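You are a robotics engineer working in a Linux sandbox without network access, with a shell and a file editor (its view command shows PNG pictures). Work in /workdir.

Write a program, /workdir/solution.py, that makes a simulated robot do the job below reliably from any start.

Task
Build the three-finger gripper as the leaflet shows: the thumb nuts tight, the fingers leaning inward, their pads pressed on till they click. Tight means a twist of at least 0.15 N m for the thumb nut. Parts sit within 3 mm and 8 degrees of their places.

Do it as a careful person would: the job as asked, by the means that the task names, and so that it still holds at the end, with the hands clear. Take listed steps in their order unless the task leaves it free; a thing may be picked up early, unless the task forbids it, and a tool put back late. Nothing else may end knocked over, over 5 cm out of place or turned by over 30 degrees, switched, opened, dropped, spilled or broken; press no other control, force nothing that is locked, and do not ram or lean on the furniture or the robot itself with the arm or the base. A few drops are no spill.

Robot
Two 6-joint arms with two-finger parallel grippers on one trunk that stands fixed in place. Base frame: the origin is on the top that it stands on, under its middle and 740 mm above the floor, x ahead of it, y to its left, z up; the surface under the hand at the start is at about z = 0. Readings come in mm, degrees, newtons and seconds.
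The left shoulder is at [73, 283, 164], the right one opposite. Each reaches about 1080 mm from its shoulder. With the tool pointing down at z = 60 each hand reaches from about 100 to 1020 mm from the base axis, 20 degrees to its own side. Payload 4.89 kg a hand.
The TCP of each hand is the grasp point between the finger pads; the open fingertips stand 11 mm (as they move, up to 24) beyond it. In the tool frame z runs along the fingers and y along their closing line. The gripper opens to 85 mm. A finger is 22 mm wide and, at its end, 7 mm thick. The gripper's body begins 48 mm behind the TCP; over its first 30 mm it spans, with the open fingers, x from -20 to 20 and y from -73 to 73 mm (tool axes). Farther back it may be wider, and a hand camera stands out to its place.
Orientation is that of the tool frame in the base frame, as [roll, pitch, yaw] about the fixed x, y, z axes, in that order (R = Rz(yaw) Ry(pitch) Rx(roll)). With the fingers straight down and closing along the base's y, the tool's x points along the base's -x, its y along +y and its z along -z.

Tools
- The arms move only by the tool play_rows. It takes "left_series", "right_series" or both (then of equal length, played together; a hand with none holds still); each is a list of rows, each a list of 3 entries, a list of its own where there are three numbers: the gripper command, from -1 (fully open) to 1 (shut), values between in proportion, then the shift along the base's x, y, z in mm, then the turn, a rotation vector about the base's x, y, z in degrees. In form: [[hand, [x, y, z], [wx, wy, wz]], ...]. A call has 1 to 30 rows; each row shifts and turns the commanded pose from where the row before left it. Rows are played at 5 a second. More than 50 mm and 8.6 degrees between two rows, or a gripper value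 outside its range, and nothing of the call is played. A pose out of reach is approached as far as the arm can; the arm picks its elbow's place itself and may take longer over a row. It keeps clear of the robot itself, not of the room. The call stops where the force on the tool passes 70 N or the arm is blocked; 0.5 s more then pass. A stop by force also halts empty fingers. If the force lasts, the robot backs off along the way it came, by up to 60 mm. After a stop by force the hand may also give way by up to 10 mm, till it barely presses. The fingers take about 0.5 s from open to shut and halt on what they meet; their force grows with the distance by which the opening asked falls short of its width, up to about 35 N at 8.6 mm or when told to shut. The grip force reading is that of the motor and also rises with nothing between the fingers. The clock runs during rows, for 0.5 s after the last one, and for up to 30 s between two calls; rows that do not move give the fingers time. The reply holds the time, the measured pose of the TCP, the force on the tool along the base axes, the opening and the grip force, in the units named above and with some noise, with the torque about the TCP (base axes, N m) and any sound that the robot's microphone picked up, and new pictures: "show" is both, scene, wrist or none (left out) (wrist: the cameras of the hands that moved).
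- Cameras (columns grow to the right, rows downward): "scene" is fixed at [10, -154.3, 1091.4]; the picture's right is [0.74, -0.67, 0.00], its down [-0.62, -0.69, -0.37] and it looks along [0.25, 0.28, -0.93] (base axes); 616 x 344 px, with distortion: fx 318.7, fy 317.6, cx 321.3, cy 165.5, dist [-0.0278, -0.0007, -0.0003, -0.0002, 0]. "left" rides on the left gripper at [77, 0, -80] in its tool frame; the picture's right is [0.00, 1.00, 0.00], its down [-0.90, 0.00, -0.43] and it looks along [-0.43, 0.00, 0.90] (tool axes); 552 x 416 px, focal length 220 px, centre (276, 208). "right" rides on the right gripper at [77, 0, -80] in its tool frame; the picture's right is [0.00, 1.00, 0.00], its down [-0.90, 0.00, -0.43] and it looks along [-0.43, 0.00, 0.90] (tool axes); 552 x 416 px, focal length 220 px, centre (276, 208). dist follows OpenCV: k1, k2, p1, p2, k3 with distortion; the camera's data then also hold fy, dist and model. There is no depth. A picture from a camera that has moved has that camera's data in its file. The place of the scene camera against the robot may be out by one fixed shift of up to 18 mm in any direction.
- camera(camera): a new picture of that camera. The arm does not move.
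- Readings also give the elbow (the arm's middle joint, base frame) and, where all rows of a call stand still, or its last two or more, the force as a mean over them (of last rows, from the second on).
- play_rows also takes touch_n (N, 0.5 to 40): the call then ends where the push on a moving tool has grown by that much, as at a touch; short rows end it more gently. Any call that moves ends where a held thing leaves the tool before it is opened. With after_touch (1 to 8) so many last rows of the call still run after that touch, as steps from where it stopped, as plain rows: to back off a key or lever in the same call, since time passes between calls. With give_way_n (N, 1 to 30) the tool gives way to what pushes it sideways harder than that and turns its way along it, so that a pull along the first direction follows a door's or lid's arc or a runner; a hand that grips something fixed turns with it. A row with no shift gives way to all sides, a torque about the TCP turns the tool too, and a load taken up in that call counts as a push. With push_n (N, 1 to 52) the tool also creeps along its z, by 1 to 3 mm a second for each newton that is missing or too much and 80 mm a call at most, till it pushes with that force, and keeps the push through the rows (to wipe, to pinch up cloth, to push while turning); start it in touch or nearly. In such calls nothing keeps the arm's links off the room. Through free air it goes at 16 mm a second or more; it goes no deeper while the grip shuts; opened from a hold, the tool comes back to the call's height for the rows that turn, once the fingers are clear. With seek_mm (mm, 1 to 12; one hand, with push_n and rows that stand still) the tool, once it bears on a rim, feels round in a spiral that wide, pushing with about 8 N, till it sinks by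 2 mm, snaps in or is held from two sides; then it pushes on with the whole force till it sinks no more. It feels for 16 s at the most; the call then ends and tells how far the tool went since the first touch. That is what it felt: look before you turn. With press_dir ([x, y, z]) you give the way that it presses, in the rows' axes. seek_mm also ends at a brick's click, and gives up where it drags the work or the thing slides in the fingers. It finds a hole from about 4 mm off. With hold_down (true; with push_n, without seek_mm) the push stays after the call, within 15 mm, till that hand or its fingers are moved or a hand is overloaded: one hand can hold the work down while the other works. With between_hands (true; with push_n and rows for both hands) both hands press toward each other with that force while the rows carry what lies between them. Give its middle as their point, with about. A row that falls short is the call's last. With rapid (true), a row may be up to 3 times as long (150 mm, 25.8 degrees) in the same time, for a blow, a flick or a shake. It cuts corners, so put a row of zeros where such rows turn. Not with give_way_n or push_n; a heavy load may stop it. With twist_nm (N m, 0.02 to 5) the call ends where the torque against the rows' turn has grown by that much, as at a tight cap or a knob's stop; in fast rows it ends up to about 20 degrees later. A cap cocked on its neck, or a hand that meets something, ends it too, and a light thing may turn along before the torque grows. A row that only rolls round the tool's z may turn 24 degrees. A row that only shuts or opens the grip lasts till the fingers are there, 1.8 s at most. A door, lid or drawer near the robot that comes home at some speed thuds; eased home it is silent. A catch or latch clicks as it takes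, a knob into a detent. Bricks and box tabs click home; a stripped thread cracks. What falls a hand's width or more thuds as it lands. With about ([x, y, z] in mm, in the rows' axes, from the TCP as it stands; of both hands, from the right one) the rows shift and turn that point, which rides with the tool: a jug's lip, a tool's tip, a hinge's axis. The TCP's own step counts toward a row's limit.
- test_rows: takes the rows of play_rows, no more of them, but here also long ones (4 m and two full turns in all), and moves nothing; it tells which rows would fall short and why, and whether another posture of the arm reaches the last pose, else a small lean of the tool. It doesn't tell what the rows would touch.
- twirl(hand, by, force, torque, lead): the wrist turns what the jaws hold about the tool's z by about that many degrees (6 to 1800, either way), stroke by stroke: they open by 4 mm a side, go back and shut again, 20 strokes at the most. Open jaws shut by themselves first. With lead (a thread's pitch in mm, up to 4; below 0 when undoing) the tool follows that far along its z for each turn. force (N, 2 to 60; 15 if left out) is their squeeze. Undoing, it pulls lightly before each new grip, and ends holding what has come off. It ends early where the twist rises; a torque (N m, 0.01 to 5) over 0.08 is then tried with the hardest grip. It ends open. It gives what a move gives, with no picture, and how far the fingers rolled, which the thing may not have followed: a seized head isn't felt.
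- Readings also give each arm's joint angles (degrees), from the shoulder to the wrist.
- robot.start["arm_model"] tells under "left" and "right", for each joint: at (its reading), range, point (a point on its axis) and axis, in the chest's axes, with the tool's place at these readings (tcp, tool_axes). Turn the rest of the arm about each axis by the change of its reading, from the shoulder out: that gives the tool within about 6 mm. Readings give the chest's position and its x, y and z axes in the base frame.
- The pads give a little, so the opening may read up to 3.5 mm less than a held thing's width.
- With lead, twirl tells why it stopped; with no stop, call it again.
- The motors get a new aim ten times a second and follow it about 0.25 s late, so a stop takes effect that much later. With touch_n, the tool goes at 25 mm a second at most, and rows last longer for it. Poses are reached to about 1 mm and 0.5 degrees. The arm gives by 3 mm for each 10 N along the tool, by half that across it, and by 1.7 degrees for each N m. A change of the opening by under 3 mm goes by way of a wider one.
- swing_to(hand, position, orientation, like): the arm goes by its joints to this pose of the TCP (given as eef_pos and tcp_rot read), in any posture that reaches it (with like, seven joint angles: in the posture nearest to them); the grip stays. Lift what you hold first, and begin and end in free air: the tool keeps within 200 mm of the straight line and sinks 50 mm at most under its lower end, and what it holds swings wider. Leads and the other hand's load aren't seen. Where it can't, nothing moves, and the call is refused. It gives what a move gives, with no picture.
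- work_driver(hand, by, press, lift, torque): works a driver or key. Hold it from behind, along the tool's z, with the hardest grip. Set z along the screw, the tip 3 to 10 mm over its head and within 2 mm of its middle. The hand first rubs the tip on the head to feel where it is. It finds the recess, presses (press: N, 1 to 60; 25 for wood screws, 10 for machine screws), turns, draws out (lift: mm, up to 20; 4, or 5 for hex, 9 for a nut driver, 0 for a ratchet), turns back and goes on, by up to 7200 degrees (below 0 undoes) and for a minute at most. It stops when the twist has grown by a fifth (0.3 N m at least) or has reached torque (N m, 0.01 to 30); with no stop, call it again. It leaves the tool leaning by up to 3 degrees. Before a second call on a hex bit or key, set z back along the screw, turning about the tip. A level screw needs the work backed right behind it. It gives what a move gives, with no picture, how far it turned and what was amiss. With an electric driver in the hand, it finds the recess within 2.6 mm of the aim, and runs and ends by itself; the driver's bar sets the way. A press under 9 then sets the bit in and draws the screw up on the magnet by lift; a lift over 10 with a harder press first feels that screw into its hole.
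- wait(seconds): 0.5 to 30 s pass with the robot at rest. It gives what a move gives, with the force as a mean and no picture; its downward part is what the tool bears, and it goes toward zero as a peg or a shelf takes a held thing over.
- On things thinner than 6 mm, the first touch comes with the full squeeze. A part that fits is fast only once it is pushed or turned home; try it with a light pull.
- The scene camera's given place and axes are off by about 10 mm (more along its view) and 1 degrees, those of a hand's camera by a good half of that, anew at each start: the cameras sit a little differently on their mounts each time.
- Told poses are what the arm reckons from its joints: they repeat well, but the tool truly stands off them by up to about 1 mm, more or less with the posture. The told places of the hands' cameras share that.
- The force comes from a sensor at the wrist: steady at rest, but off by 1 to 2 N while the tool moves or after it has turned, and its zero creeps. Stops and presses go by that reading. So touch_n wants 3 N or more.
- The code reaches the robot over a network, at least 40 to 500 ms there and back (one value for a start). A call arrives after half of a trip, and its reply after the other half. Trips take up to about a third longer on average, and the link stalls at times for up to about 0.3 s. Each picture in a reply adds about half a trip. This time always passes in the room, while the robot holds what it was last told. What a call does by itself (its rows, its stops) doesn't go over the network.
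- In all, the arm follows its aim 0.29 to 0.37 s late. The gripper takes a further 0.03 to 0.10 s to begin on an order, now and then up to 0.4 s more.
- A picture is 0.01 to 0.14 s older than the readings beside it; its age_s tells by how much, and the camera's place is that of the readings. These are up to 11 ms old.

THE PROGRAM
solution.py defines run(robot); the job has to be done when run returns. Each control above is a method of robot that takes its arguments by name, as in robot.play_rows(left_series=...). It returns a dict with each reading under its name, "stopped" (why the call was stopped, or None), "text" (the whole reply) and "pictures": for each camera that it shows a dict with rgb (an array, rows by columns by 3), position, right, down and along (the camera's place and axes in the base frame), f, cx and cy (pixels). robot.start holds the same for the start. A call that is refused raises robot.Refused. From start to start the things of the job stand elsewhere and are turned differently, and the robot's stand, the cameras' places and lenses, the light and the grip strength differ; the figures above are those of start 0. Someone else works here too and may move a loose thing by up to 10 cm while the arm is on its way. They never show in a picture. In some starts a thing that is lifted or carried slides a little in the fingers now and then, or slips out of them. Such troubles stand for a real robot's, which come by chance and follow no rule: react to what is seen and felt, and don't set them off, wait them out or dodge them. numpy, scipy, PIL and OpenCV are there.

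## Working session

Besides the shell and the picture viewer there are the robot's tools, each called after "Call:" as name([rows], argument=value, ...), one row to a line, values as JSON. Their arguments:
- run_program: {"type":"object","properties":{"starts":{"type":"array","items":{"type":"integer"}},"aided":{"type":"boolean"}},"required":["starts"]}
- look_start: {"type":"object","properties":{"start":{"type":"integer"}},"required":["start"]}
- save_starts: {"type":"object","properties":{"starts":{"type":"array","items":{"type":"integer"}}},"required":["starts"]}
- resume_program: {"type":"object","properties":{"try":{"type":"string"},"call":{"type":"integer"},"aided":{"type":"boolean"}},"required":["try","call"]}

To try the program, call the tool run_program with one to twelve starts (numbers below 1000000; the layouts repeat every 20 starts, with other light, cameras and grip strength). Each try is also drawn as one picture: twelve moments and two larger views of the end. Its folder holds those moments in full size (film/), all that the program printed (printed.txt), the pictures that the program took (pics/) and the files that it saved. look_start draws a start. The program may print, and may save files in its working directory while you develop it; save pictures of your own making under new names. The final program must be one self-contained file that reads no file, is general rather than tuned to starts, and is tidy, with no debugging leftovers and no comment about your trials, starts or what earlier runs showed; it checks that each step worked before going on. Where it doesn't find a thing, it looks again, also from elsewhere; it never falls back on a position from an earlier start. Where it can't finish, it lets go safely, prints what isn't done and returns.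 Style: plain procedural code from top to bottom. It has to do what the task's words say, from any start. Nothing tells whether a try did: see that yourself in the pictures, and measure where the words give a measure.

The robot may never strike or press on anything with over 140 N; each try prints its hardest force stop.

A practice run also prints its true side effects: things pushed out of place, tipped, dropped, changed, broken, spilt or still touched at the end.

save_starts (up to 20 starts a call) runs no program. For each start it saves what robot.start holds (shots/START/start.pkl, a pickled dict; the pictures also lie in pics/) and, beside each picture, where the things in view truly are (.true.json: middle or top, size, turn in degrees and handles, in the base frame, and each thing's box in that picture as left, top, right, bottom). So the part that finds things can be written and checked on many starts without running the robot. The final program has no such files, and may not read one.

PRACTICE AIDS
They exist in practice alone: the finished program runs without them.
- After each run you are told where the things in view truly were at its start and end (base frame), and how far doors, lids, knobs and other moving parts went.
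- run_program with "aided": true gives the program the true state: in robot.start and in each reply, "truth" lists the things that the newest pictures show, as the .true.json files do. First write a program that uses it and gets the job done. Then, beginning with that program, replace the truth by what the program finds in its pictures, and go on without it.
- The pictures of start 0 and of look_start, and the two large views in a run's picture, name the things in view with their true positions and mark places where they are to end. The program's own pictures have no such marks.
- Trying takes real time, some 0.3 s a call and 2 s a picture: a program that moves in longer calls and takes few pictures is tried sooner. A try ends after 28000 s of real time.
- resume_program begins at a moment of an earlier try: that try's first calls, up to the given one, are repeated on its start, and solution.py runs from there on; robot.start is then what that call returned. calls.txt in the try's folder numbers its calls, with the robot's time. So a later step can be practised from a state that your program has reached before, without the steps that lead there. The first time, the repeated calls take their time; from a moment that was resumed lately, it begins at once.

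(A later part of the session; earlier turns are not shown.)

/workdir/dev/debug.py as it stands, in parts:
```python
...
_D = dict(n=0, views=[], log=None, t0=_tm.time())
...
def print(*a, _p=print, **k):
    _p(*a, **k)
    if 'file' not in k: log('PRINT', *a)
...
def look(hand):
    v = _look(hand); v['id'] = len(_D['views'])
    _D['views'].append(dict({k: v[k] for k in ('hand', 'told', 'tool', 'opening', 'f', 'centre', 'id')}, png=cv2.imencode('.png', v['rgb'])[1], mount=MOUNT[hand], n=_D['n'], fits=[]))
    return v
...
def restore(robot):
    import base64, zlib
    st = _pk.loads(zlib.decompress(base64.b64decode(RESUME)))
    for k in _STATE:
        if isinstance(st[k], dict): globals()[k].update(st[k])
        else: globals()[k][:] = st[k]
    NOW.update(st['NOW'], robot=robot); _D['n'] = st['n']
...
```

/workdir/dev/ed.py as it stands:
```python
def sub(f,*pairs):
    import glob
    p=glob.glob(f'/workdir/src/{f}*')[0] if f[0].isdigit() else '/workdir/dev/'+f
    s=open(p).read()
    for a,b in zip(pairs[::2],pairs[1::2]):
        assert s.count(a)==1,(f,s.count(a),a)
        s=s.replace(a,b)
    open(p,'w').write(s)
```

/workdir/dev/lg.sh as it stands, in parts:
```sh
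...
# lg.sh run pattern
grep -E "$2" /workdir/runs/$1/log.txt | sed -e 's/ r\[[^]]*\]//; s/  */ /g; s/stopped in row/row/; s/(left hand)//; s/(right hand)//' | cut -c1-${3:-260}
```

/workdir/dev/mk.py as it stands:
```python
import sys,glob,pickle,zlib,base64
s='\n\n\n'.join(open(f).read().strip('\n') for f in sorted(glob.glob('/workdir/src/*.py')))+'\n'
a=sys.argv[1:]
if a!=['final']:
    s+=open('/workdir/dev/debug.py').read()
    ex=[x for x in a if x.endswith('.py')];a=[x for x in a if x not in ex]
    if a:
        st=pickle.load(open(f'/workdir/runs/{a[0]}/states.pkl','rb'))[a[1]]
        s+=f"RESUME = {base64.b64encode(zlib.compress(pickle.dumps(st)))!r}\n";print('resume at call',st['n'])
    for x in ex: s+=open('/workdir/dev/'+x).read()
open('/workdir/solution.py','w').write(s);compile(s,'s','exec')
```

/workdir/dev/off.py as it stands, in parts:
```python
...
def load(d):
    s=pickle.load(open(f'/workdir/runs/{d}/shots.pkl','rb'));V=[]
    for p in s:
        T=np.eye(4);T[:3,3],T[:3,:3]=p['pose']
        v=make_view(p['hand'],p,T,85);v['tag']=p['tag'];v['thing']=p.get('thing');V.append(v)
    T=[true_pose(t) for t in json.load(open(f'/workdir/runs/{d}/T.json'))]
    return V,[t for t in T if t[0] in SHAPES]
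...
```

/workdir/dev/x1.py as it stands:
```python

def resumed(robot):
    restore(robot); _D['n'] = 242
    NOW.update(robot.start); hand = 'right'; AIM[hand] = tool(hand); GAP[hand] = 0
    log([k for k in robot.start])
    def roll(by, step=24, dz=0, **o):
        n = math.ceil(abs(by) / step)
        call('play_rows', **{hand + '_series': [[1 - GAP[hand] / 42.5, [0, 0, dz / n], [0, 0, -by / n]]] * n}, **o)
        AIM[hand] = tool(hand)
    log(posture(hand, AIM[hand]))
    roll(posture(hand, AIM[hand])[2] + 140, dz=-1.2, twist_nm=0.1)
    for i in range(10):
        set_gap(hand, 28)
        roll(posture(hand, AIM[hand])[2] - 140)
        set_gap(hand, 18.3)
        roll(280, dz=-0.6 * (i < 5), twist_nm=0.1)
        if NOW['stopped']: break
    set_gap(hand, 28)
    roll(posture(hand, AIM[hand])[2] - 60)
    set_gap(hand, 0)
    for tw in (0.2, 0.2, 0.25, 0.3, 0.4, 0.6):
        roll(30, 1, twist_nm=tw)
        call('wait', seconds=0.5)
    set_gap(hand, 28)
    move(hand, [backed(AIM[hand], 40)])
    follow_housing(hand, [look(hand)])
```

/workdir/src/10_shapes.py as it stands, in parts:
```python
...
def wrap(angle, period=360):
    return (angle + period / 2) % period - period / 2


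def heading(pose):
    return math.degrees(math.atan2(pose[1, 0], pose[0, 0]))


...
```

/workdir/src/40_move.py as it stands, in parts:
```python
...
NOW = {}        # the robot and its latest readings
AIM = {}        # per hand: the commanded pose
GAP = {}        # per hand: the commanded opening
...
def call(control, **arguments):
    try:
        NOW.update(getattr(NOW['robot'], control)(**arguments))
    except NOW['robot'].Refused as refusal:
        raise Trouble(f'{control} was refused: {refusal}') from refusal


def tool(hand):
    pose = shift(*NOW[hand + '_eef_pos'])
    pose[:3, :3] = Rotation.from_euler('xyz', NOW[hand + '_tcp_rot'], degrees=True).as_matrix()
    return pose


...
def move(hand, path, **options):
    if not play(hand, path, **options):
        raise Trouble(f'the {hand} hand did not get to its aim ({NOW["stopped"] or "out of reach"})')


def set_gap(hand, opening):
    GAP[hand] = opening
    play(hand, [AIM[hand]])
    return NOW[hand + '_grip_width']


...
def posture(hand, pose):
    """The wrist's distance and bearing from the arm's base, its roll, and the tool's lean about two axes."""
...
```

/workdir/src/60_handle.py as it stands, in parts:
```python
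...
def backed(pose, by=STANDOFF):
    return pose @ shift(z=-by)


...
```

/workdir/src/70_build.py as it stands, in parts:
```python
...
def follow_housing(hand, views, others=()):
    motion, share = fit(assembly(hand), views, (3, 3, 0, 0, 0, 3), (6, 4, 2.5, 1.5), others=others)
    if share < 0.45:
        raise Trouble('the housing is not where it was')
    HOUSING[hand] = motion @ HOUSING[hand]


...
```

```bash
cd /workdir/dev; sed -e 's/  */ /g; s/play right//; s/stopped in//' ../runs/014_start7/log.txt | grep -v 'w28\.' | cut -c1-200
```

```text
['stopped', 'text', 'time', 'left_eef_pos', 'left_tcp_rot', 'left_force', 'left_wrist_torque', 'left_grip_width', 'left_grip_force', 'left_joint angles', 'left_elbow', 'right_eef_pos', 'right_tcp_rot'
[517.39 51.77 -1.57 0. 0. ]
 #243 t=407.6  6 {'twist_nm': 0.1} p[378.3, -14.1, 94.7] r[-179.8, 0.3, 76.8] F[-5.8, -3.0, -6.7] T[-0.19, -0.33, 0.1] w20.7 f25.0
 #244 t=409.3  2 p[378.3, -14.1, 94.7] r[-179.8, 0.3, 76.6] F[-3.2, 1.2, -8.0] T[-0.24, -0.49, 0.07] w27.9 f0.0
 #245 t=412.4  12 p[379.5, -13.1, 94.0] r[-180.0, 0.1, -2.7] F[2.2, -1.0, 4.8] T[0.17, 0.35, -0.07] w27.9 f0.1
 #246 t=413.7  2 p[379.5, -13.0, 94.0] r[-180.0, 0.1, -2.8] F[2.1, -0.9, 5.2] T[0.17, 0.32, -0.07] w20.7 f6.6
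 #247 t=416.8  12 {'twist_nm': 0.1} p[378.5, -12.8, 93.6] r[-180.0, -0.4, 177.6] F[-2.9, 1.1, -7.1] T[-0.24, -0.48, 0.08] w20.3 f5.4  row 9 (right hand): the torque grew by the amount asked
 #248 t=418.1  2 p[378.4, -12.8, 93.5] r[-180.0, -0.4, 177.6] F[-2.9, 1.2, -7.2] T[-0.22, -0.46, 0.09] w27.9 f0.1
 #249 t=419.8  5 p[378.6, -12.9, 93.4] r[179.9, -0.4, -82.9] F[-0.8, 0.0, -1.8] T[0.0, -0.14, 0.03] w27.9 f0.1
 #250 t=421.1  2 p[378.7, -12.9, 93.5] r[179.9, -0.4, -83.0] F[0.0, 0.1, -1.8] T[0.0, -0.13, 0.02] w20.7 f24.5
 #251 t=427.8  30 {'twist_nm': 0.2} p[378.7, -12.9, 93.4] r[180.0, -0.4, -113.0] F[-0.7, 0.6, -1.4] T[-0.11, -0.1, 0.04] w20.7 f25.1
 #252 t=428.9 wait right 0 {'seconds': 0.5} p[378.7, -12.9, 93.4] r[180.0, -0.4, -113.0] F[-0.7, 0.8, -1.3] T[-0.15, -0.1, 0.02] w20.7 f24.8
 #253 t=435.5  30 {'twist_nm': 0.2} p[378.7, -12.9, 93.4] r[180.0, -0.4, -143.2] F[-0.9, -0.2, -1.5] T[0.02, -0.14, 0.05] w20.7 f24.3
 #254 t=436.6 wait right 0 {'seconds': 0.5} p[378.7, -12.9, 93.4] r[180.0, -0.4, -143.2] F[-1.0, 0.0, -1.4] T[0.0, -0.16, 0.03] w20.7 f24.7
 #255 t=443.3  30 {'twist_nm': 0.25} p[378.7, -12.9, 93.3] r[-180.0, -0.4, -173.0] F[-0.8, 0.6, -1.6] T[-0.08, -0.13, 0.04] w20.7 f25.1
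 #256 t=444.4 wait right 0 {'seconds': 0.5} p[378.7, -12.9, 93.3] r[-180.0, -0.4, -173.0] F[-0.8, 0.2, -1.6] T[-0.04, -0.12, 0.02] w20.7 f24.9
 #257 t=451.1  30 {'twist_nm': 0.3} p[378.7, -12.9, 93.2] r[180.0, -0.4, 157.0] F[-0.5, 0.3, -2.2] T[-0.04, -0.1, 0.05] w20.7 f24.6
 #258 t=452.1 wait right 0 {'seconds': 0.5} p[378.7, -12.9, 93.2] r[180.0, -0.4, 157.0] F[-0.6, 0.3, -2.1] T[-0.05, -0.1, 0.04] w20.7 f25.2
 #259 t=458.8  30 {'twist_nm': 0.4} p[378.7, -12.9, 93.1] r[180.0, -0.4, 126.7] F[-0.6, 0.4, -1.8] T[-0.08, -0.11, 0.02] w20.7 f25.1
 #260 t=459.9 wait right 0 {'seconds': 0.5} p[378.7, -12.9, 93.1] r[180.0, -0.4, 126.7] F[-0.7, 0.5, -1.7] T[-0.11, -0.13, 0.01] w20.7 f24.4
 #261 t=467.5  30 {'twist_nm': 0.6} p[378.7, -13.0, 92.8] r[180.0, -0.4, 96.8] F[-0.7, 0.6, -1.5] T[-0.07, -0.11, 0.05] w20.7 f24.6
 #262 t=468.5 wait right 0 {'seconds': 0.5} p[378.7, -13.0, 92.8] r[180.0, -0.4, 96.8] F[-0.7, 0.4, -1.6] T[-0.06, -0.13, 0.04] w20.7 f25.0
 #263 t=470.7  2 p[378.6, -13.0, 93.8] r[180.0, -0.4, 96.8] F[-0.8, 0.3, -1.4] T[-0.04, -0.12, 0.02] w27.6 f0.0
 #264 t=471.8  2 p[377.7, -13.0, 133.7] r[180.0, -0.4, 96.8] F[-0.8, 0.4, -1.8] T[-0.06, -0.13, 0.0] w27.6 f0.0
 #265 pic 0 right
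 fit follow_housing housing 8 [0] [0.32 1.41 0. 0. 0. 1.22] 0.82
==== end call 265 wall 134
```

```bash
cd /workdir/dev; python3 - <<'E'
from ed import sub
sub('x1.py',"for i in range(10):","for i in range(8):","dz=-0.6 * (i < 5), twist_nm=0.1)","dz=-0.4 * (i < 5), twist_nm=0.35)","dz=-1.2, twist_nm=0.1","dz=-1.2, twist_nm=0.35")
E
python3 mk.py 013_start7 8nut x1.py
```

```text
resume at call 227
```

Call:
resume_program(try="013_start7", call=242)

```text
start 7: the program ran to its end; ended at 532 s after 51 calls; force stops 0; side effects: none; picture: runs/015_start7/film.png
truly, at the start (base frame, mm): gripper housing middle [327.0, -39.0, 35.0], turned -175.0 degrees; cylinder liner middle [304.0, 72.0, 14.0], turned 54.0 degrees; piston middle [211.0, -195.0, 26.0], turned -73.0 degrees; wedge cone middle [467.0, -85.0, 12.0], turned -89.0 degrees; cover plate middle [390.0, -207.0, 10.0], turned -98.0 degrees; sliding jaw middle [275.0, 361.0, 16.0], turned 47.0 degrees; gripper finger middle [75.0, 161.0, 26.0], turned -13.0 degrees; sliding jaw middle [382.0, 110.0, 16.0], turned 55.0 degrees; gripper finger middle [166.0, -117.0, 26.0], turned 139.0 degrees; sliding jaw middle [426.0, 224.0, 16.0], turned -51.0 degrees; gripper finger middle [358.0, 182.0, 26.0], turned -30.0 degrees; thumb nut middle [118.0, -160.0, 9.0], turned 124.0 degrees; finger pad middle [307.0, -172.0, 10.0], turned 170.0 degrees; thumb nut middle [386.0, -377.0, 9.0], turned 121.0 degrees; finger pad middle [314.0, -131.0, 10.0], turned -157.0 degrees; thumb nut middle [422.0, -459.0, 9.0], turned 168.0 degrees
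truly, at the end (base frame, mm): gripper housing middle [327.0, -38.0, 35.0], turned -175.0 degrees; piston middle [344.0, -38.0, 38.0], turned -68.0 degrees; wedge cone middle [344.0, -38.0, 52.0], turned -83.0 degrees; cover plate middle [353.0, -32.0, 62.0], turned -54.0 degrees; sliding jaw middle [375.0, -53.0, 56.0], turned 65.0 degrees; gripper finger middle [75.0, 161.0, 26.0], turned -13.0 degrees; sliding jaw middle [316.0, -59.0, 56.0], turned -55.0 degrees; gripper finger middle [166.0, -117.0, 26.0], turned 139.0 degrees; sliding jaw middle [341.0, -4.0, 56.0], turned -174.0 degrees; gripper finger middle [358.0, 182.0, 26.0], turned -30.0 degrees; thumb nut middle [380.0, -13.0, 66.0], turned 76.0 degrees; finger pad middle [307.0, -172.0, 10.0], turned 170.0 degrees; thumb nut middle [386.0, -377.0, 9.0], turned 121.0 degrees; finger pad middle [314.0, -131.0, 10.0], turned -157.0 degrees; thumb nut middle [422.0, -459.0, 9.0], turned 168.0 degrees; finger pad middle [234.0, -376.0, 10.0], turned -102.0 degrees
```

```bash
cd /workdir/dev; sed -e 's/  */ /g; s/play right//; s/stopped in//' ../runs/015_start7/log.txt | grep -E 'twist|wait|fit|===' | cut -c1-200
```

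```text
 #243 t=406.8  6 {'twist_nm': 0.35} p[378.6, -14.0, 94.7] r[-179.7, 0.4, 76.9] F[-6.6, -4.2, -6.9] T[-0.19, -0.5, 0.08] w20.7 f25.0
 #247 t=416.0  12 {'twist_nm': 0.35} p[379.0, -12.9, 93.4] r[-179.6, -0.2, 77.0] F[-8.2, 1.6, -13.1] T[-0.38, -0.85, 0.15] w20.7 f6.3
 #251 t=425.6  12 {'twist_nm': 0.35} p[378.9, -13.0, 93.5] r[-179.9, 0.0, 76.9] F[-8.8, 1.8, -12.9] T[-0.41, -0.86, 0.15] w20.3 f4.2
 #255 t=435.3  12 {'twist_nm': 0.35} p[379.0, -13.1, 93.6] r[-179.7, 0.0, 76.7] F[-10.0, 0.8, -12.9] T[-0.35, -0.9, 0.16] w20.3 f4.8
 #259 t=444.1  12 {'twist_nm': 0.35} p[379.0, -13.2, 93.4] r[-179.9, 0.0, 76.3] F[-9.5, 1.2, -12.4] T[-0.38, -0.86, 0.16] w20.3 f4.4
 #263 t=452.9  12 {'twist_nm': 0.35} p[379.0, -13.2, 93.6] r[-179.7, -0.2, 76.6] F[-8.9, 1.7, -13.4] T[-0.39, -0.89, 0.17] w20.3 f4.8
 #267 t=462.6  12 {'twist_nm': 0.35} p[378.9, -12.8, 93.4] r[179.9, 0.0, 76.9] F[-6.0, 2.5, -13.2] T[-0.43, -0.88, 0.11] w20.3 f4.7
 #271 t=473.1  12 {'twist_nm': 0.35} p[379.1, -13.1, 93.7] r[-179.7, -0.2, 77.2] F[-5.8, 1.8, -13.1] T[-0.34, -0.86, 0.14] w20.3 f4.6
 #275 t=482.8  12 {'twist_nm': 0.35} p[379.4, -13.4, 94.0] r[-179.7, 0.0, 76.4] F[-5.6, 1.9, -13.7] T[-0.34, -0.89, 0.13] w20.3 f4.8
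 #279 t=490.6  30 {'twist_nm': 0.2} p[379.2, -13.4, 93.7] r[-180.0, 0.0, -88.0] F[0.0, -0.5, -0.1] T[0.08, 0.0, -0.04] w20.7 f25.3  row 6 (right hand): the torque grew by the amount asked
 #280 t=491.7 wait right 0 {'seconds': 0.5} p[379.2, -13.4, 93.7] r[-180.0, 0.0, -87.9] F[-0.3, -0.3, -0.2] T[0.04, -0.05, -0.03] w20.7 f24.6
 #281 t=492.8  30 {'twist_nm': 0.2} p[379.2, -13.4, 93.7] r[-180.0, 0.0, -88.7] F[-0.3, 0.5, 0.3] T[-0.05, 0.0, -0.08] w20.7 f24.9  row 3 (right hand): the torque grew by the amount asked
 #282 t=493.9 wait right 0 {'seconds': 0.5} p[379.2, -13.4, 93.7] r[180.0, 0.0, -88.5] F[-0.2, 0.5, 0.1] T[-0.07, -0.02, -0.03] w20.7 f24.4
 #283 t=503.1  30 {'twist_nm': 0.25} p[379.4, -13.0, 93.7] r[180.0, 0.0, -116.8] F[-0.7, -0.1, -1.0] T[-0.01, -0.09, -0.05] w20.3 f25.3  row 30 (right hand): the torque grew by the amount asked
 #284 t=504.1 wait right 0 {'seconds': 0.5} p[379.4, -13.0, 93.7] r[180.0, 0.0, -116.7] F[-0.9, 0.5, -1.1] T[-0.01, -0.14, 0.03] w20.3 f25.1
 #285 t=511.6  30 {'twist_nm': 0.3} p[379.6, -13.0, 93.7] r[-179.8, 0.1, -146.2] F[-0.9, 0.2, -1.8] T[-0.05, -0.16, 0.14] w20.3 f24.4
 #286 t=512.7 wait right 0 {'seconds': 0.5} p[379.6, -13.0, 93.7] r[-179.8, 0.1, -146.3] F[-1.4, 0.2, -1.8] T[-0.07, -0.14, 0.09] w20.3 f25.0
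 #287 t=519.8  30 {'twist_nm': 0.4} p[379.7, -13.2, 93.6] r[-179.7, -0.1, -176.1] F[-0.2, 0.9, -1.8] T[-0.13, -0.11, 0.14] w20.3 f24.9
 #288 t=520.9 wait right 0 {'seconds': 0.5} p[379.7, -13.2, 93.6] r[-179.7, -0.1, -176.2] F[-0.4, 0.6, -1.9] T[-0.08, -0.03, 0.06] w20.3 f25.1
 #289 t=527.5  30 {'twist_nm': 0.6} p[379.5, -13.4, 93.5] r[-179.8, -0.1, 153.7] F[-0.8, -0.1, -1.8] T[-0.01, -0.1, 0.1] w20.3 f24.5
 #290 t=528.6 wait right 0 {'seconds': 0.5} p[379.5, -13.4, 93.5] r[-179.8, -0.1, 153.6] F[-0.9, 0.0, -2.0] T[-0.04, -0.14, 0.08] w20.3 f25.0
 fit follow_housing housing 8 [0] [0.71 1.76 0. 0. 0. 0.85] 0.78
==== end call 293 wall 188
```

```bash
cd /workdir/dev; cat > x2.py <<'E'

def resumed(robot):
    restore(robot); _D['n'] = 275
    NOW.update(robot.start); hand = 'right'; AIM[hand] = tool(hand); GAP[hand] = 0
    def roll(by, step=24, dz=0, **o):
        n = math.ceil(abs(by) / step)
        call('play_rows', **{hand + '_series': [[1 - GAP[hand] / 42.5, [0, 0, dz / n], [0, 0, -by / n]]] * n}, **o)
        AIM[hand] = tool(hand)
    def regrip(z):
        set_gap(hand, 28)
        roll(posture(hand, AIM[hand])[2] - 20, dz=z - AIM[hand][2, 3])
        b = NOW['right_wrist_torque'][2]
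        set_gap(hand, 0)
        return b
    b = regrip(90.5)
    out = []
    for i in range(14):
        roll(3, 3); out.append((round(NOW['right_wrist_torque'][2] - b, 2), NOW['right_grip_width']))
    print('static', out)
    for step in (1.5, 6):
        for tw in (0.2, 0.27, 0.35, 0.5):
            b = regrip(90.5); b2 = NOW['right_wrist_torque'][2]; h = heading(AIM[hand])
            roll(42, step, twist_nm=tw)
            print(step, tw, bool(NOW['stopped']), round(wrap(h - heading(AIM[hand])), 1), b, b2, NOW['right_wrist_torque'][2])
    set_gap(hand, 28)
    for tq in (0.2, 0.3, 0.45):
        regrip(90.5)
        call('twirl', hand=hand, by=200, force=20, torque=tq, lead=0.2)
        print(tq, [l for l in NOW['text'].split('\n') if not l.startswith(('left', 'right', 'chest'))], [k for k in NOW if not k.startswith(('left', 'right', 'chest'))][4:], NOW['stopped'])
        AIM[hand] = tool(hand)
    set_gap(hand, 28)
    move(hand, [backed(AIM[hand], 40)])
    follow_housing(hand, [look(hand)])
    print([t for t in NOW['truth'] if 'nut' in t['name']][:1])
E
python3 mk.py 013_start7 8nut x2.py
```

```text
resume at call 227
```

Call:
resume_program(try="015_start7", call=275, aided=true)

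```text
start 7: the program ran to its end; ended at 623 s after 65 calls; force stops 0; side effects: none; picture: runs/016_start7/film.png
truly, at the start (base frame, mm): gripper housing middle [327.0, -39.0, 35.0], turned -175.0 degrees; cylinder liner middle [304.0, 72.0, 14.0], turned 54.0 degrees; piston middle [211.0, -195.0, 26.0], turned -73.0 degrees; wedge cone middle [467.0, -85.0, 12.0], turned -89.0 degrees; cover plate middle [390.0, -207.0, 10.0], turned -98.0 degrees; sliding jaw middle [275.0, 361.0, 16.0], turned 47.0 degrees; gripper finger middle [75.0, 161.0, 26.0], turned -13.0 degrees; sliding jaw middle [382.0, 110.0, 16.0], turned 55.0 degrees; gripper finger middle [166.0, -117.0, 26.0], turned 139.0 degrees; sliding jaw middle [426.0, 224.0, 16.0], turned -51.0 degrees; gripper finger middle [358.0, 182.0, 26.0], turned -30.0 degrees; thumb nut middle [118.0, -160.0, 9.0], turned 124.0 degrees; finger pad middle [307.0, -172.0, 10.0], turned 170.0 degrees; thumb nut middle [386.0, -377.0, 9.0], turned 121.0 degrees; finger pad middle [314.0, -131.0, 10.0], turned -157.0 degrees; thumb nut middle [422.0, -459.0, 9.0], turned 168.0 degrees
truly, at the end (base frame, mm): gripper housing middle [328.0, -38.0, 35.0], turned -175.0 degrees; piston middle [344.0, -38.0, 38.0], turned -68.0 degrees; wedge cone middle [345.0, -38.0, 52.0], turned -84.0 degrees; cover plate middle [353.0, -33.0, 62.0], turned -55.0 degrees; sliding jaw middle [375.0, -53.0, 56.0], turned 65.0 degrees; gripper finger middle [75.0, 161.0, 26.0], turned -13.0 degrees; sliding jaw middle [316.0, -59.0, 56.0], turned -55.0 degrees; gripper finger middle [166.0, -117.0, 26.0], turned 139.0 degrees; sliding jaw middle [341.0, -4.0, 56.0], turned -175.0 degrees;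 gripper finger middle [358.0, 182.0, 26.0], turned -30.0 degrees; thumb nut middle [380.0, -14.0, 66.0], turned 71.0 degrees; finger pad middle [307.0, -172.0, 10.0], turned 170.0 degrees; finger pad middle [314.0, -131.0, 10.0], turned -157.0 degrees; finger pad middle [234.0, -376.0, 10.0], turned -102.0 degrees; leaflet middle [635.0, -84.0, 133.0], turned -89.0 degrees; parts bin middle [618.0, 470.0, 63.0], turned -90.0 degrees
static [(0.09, 20.7), (0.07, 20.7), (0.06, 20.3), (0.12, 20.3), (0.13, 20.3), (0.15, 20.3), (0.22, 20.3), (0.19, 20.3), (0.26, 20.7), (0.19, 20.7), (0.18, 20.7), (0.18, 20.7), (0.17, 20.7), (0.12, 20.7)]
1.5 0.2 True 0.7 0.04 0.05 -0.1
1.5 0.27 True 29.5 0.0 0.01 -0.04
1.5 0.35 False 41.7 -0.02 0.05 0.12
1.5 0.5 False 41.7 0.0 0.05 0.18
6 0.2 True 2.0 -0.01 0.0 -0.07
6 0.27 True 3.9 0.0 -0.01 -0.08
6 0.35 False 42.0 0.01 0.01 0.18
6 0.5 False 42.0 0.0 -0.01 0.19
0.2 ['time: 575.1', 'fingers rolled: 0.0', 'strokes: 2', 'stopped: the twist at the wrist rose to the torque asked for'] ['stopped in row 3 (left hand)', 'the left tool went since the first touch', 'stopped in row 19 (right hand)', 'stopped in row 13 (right hand)', 'stopped in row 9 (left hand)', 'stopped in row 10 (left hand)', 'stopped in row 11 (right hand)', 'robot', 'truth', 'pictures', 'stopped in row 3 (right hand)', 'stopped in row 21 (right hand)', 'stopped in row 2 (right hand)', 'fingers rolled', 'strokes'] the twist at the wrist rose to the torque asked for
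0.3 ['time: 597.0', 'fingers rolled: 200.0', 'strokes: 3'] ['stopped in row 3 (left hand)', 'the left tool went since the first touch', 'stopped in row 19 (right hand)', 'stopped in row 13 (right hand)', 'stopped in row 9 (left hand)', 'stopped in row 10 (left hand)', 'stopped in row 11 (right hand)', 'robot', 'truth', 'pictures', 'stopped in row 3 (right hand)', 'stopped in row 21 (right hand)', 'stopped in row 2 (right hand)', 'fingers rolled', 'strokes'] None
0.45 ['time: 619.7', 'fingers rolled: 200.0', 'strokes: 3'] ['stopped in row 3 (left hand)', 'the left tool went since the first touch', 'stopped in row 19 (right hand)', 'stopped in row 13 (right hand)', 'stopped in row 9 (left hand)', 'stopped in row 10 (left hand)', 'stopped in row 11 (right hand)', 'robot', 'truth', 'pictures', 'stopped in row 3 (right hand)', 'stopped in row 21 (right hand)', 'stopped in row 2 (right hand)', 'fingers rolled', 'strokes'] None
[{'name': 'thumb nut', 'centre': [380.0, -14.0, 66.0], 'size': [21.0, 21.0, 18.0], 'yaw': 71.0, 'tilt': 0, 'foot_top_z': [57.0, 75.0]}]
```

```bash
cd /workdir; cat dev/e5.py | head -40; head -c 2500 runs/008_start1/printed.txt
```

```text
def run(robot):
    begin(robot)
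    go('left', [400, 300, 330]); go('right', [400, -500, 330])
    go('left', [380,180,150], down(0))
    note(robot.wait(seconds=.5))
    p0,R0=pose('left'); c=np.zeros(3); L=[]; Rc=np.eye(3)
    rng=np.random.default_rng(0)
    def st(d,w=[0,0,0],tag=0):
        nonlocal c,Rc
        r=play('left',[[-1,list(map(float,d)),list(map(float,w))],[-1,[0,0,0],[0,0,0]]]); c=c+np.array(d); Rc=Rot.from_rotvec(w,degrees=True).as_matrix()@Rc
        p,R=pose('left')
        L.append([tag,*(p0+c),*p,*Rot.from_matrix(Rc).as_rotvec(degrees=True),*Rot.from_matrix(R@R0.T).as_rotvec(degrees=True)])
    for i in range(30): st([.181,.086,0],tag=0)
    for i in range(30): st([-.086,.181,0],tag=1)
    for i in range(30): st([0,0,.2],tag=2)
    for i in range(80): st(rng.uniform(-3,3,3)-c,tag=3)
    for i in range(20): st([0,0,0],[.15,0,0],tag=4)
    for i in range(20): st([0,0,0],[0,0,.15],tag=5)
    np.save('L.npy',np.array(L))
```

```bash
cd /workdir; python3 - <<'E'
import numpy as np,glob
np.set_printoptions(precision=2,suppress=True,linewidth=220)
L=np.load(glob.glob('runs/00[78]*/L.npy')[0])
a=np.arctan2(180,380);R=np.array([[np.cos(a),np.sin(a)],[-np.sin(a),np.cos(a)]])
c=(L[:,1:3]-[380,180])@R.T;p=(L[:,4:6]-[380,180])@R.T
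for t in (0,1,3):
    m=np.flatnonzero(L[:,0]==t)[:24]
    for k in (0,1): print(t,k,'cmd',c[m,k]);print('    act',p[m,k])
m=L[:,0]==3
print(np.sort(p[m,0]));print(np.sort(p[m,1]))
E
```

```text
0 0 cmd [-0.48 -0.27 -0.07  0.13  0.33  0.53  0.73  0.93  1.13  1.33  1.53  1.73  1.93  2.13  2.33  2.53  2.73  2.93  3.13  3.33  3.53  3.73  3.93  4.13]
    act [-0.68  0.31  0.27  0.31  0.31  1.29  1.2   1.2   1.2   1.2   2.24  2.24  2.24  3.    3.    3.    3.    4.16  4.16  4.16  4.16  4.16  4.86  4.86]
0 1 cmd [0.21 0.21 0.21 0.21 0.21 0.21 0.21 0.21 0.21 0.21 0.21 0.21 0.21 0.21 0.21 0.21 0.21 0.21 0.21 0.21 0.21 0.21 0.21 0.21]
    act [ 0.21  0.19  0.1   0.19  0.19  0.16  0.2   0.2   0.2   0.2   0.05  0.05  0.05  0.02  0.02  0.02  0.02 -0.09 -0.09 -0.09 -0.09 -0.09  0.68  0.68]
1 0 cmd [5.34 5.34 5.34 5.34 5.34 5.33 5.33 5.33 5.33 5.33 5.33 5.33 5.33 5.33 5.33 5.33 5.33 5.33 5.33 5.33 5.33 5.33 5.33 5.33]
    act [6.74 6.74 6.94 6.85 6.85 6.81 6.81 6.7  6.7  6.7  6.7  6.86 6.86 6.86 6.86 6.86 6.31 6.31 6.31 6.33 6.33 6.33 6.33 6.35]
1 1 cmd [0.42 0.62 0.82 1.02 1.22 1.42 1.62 1.82 2.02 2.22 2.42 2.62 2.82 3.02 3.22 3.42 3.62 3.82 4.02 4.22 4.42 4.63 4.83 5.03]
    act [0.46 0.46 1.8  1.85 1.85 1.76 1.76 2.47 2.47 2.47 2.47 3.28 3.28 3.28 3.28 3.28 4.2  4.2  4.2  5.19 5.19 5.19 5.19 6.17]
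3 0 cmd [-0.52 -2.49  0.49  2.49  0.06 -1.5  -1.96 -2.27 -0.35  2.41  0.06  0.59  0.25 -1.26 -0.58  0.74 -2.08 -1.12 -2.46  0.24 -1.97 -0.76 -1.17 -2.48]
    act [ 0.64 -1.12  1.7   3.63  1.39 -0.54 -1.06 -1.05  1.01  2.93  0.9   0.88  0.6  -0.14  0.76  1.37 -1.07 -0.49 -1.57  1.55 -0.72  0.13 -0.76 -1.77]
3 1 cmd [-1.39  3.15  1.18  0.8  -3.24  3.01  0.3   2.1  -0.72 -0.02 -0.88 -0.22  2.36  0.96 -0.91 -2.27  3.08  2.92 -1.27 -2.01 -1.18 -1.09  3.38  1.92]
    act [-0.52  4.18  2.18  1.82 -2.21  4.24  1.5   3.15  0.74  0.82 -0.2   0.69  3.37  2.28 -0.03 -1.09  4.05  4.1   0.19 -1.17  0.12  0.05  4.23  3.27]
[-2.95 -2.82 -2.64 -2.5  -2.19 -2.14 -2.05 -1.77 -1.76 -1.66 -1.57 -1.52 -1.12 -1.07 -1.06 -1.05 -0.94 -0.87 -0.81 -0.76 -0.76 -0.74 -0.72 -0.6  -0.54 -0.49 -0.48 -0.47 -0.29 -0.14 -0.12 -0.07  0.13  0.13  0.28  0.32
  0.35  0.5   0.59  0.59  0.6   0.64  0.66  0.7   0.76  0.81  0.88  0.9   1.01  1.28  1.3   1.37  1.39  1.43  1.46  1.48  1.5   1.51  1.54  1.55  1.56  1.65  1.7   1.7   1.75  1.91  1.94  2.02  2.05  2.13  2.52  2.76
  2.86  2.9   2.93  3.07  3.24  3.47  3.63  3.81]
[-2.21 -1.89 -1.42 -1.27 -1.27 -1.17 -1.13 -1.09 -1.09 -0.95 -0.81 -0.53 -0.52 -0.4  -0.35 -0.35 -0.26 -0.2  -0.14 -0.1  -0.05 -0.03  0.03  0.05  0.12  0.13  0.19  0.26  0.51  0.53  0.55  0.69  0.72  0.74  0.76  0.82
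  0.84  1.02  1.11  1.5   1.56  1.61  1.72  1.74  1.82  1.91  1.95  1.96  2.07  2.15  2.15  2.18  2.26  2.28  2.32  2.38  2.56  2.56  2.72  2.75  2.84  2.89  3.11  3.13  3.15  3.27  3.37  3.59  3.62  3.81  3.83  3.89
  4.05  4.1   4.1   4.14  4.18  4.23  4.24  4.26]
```

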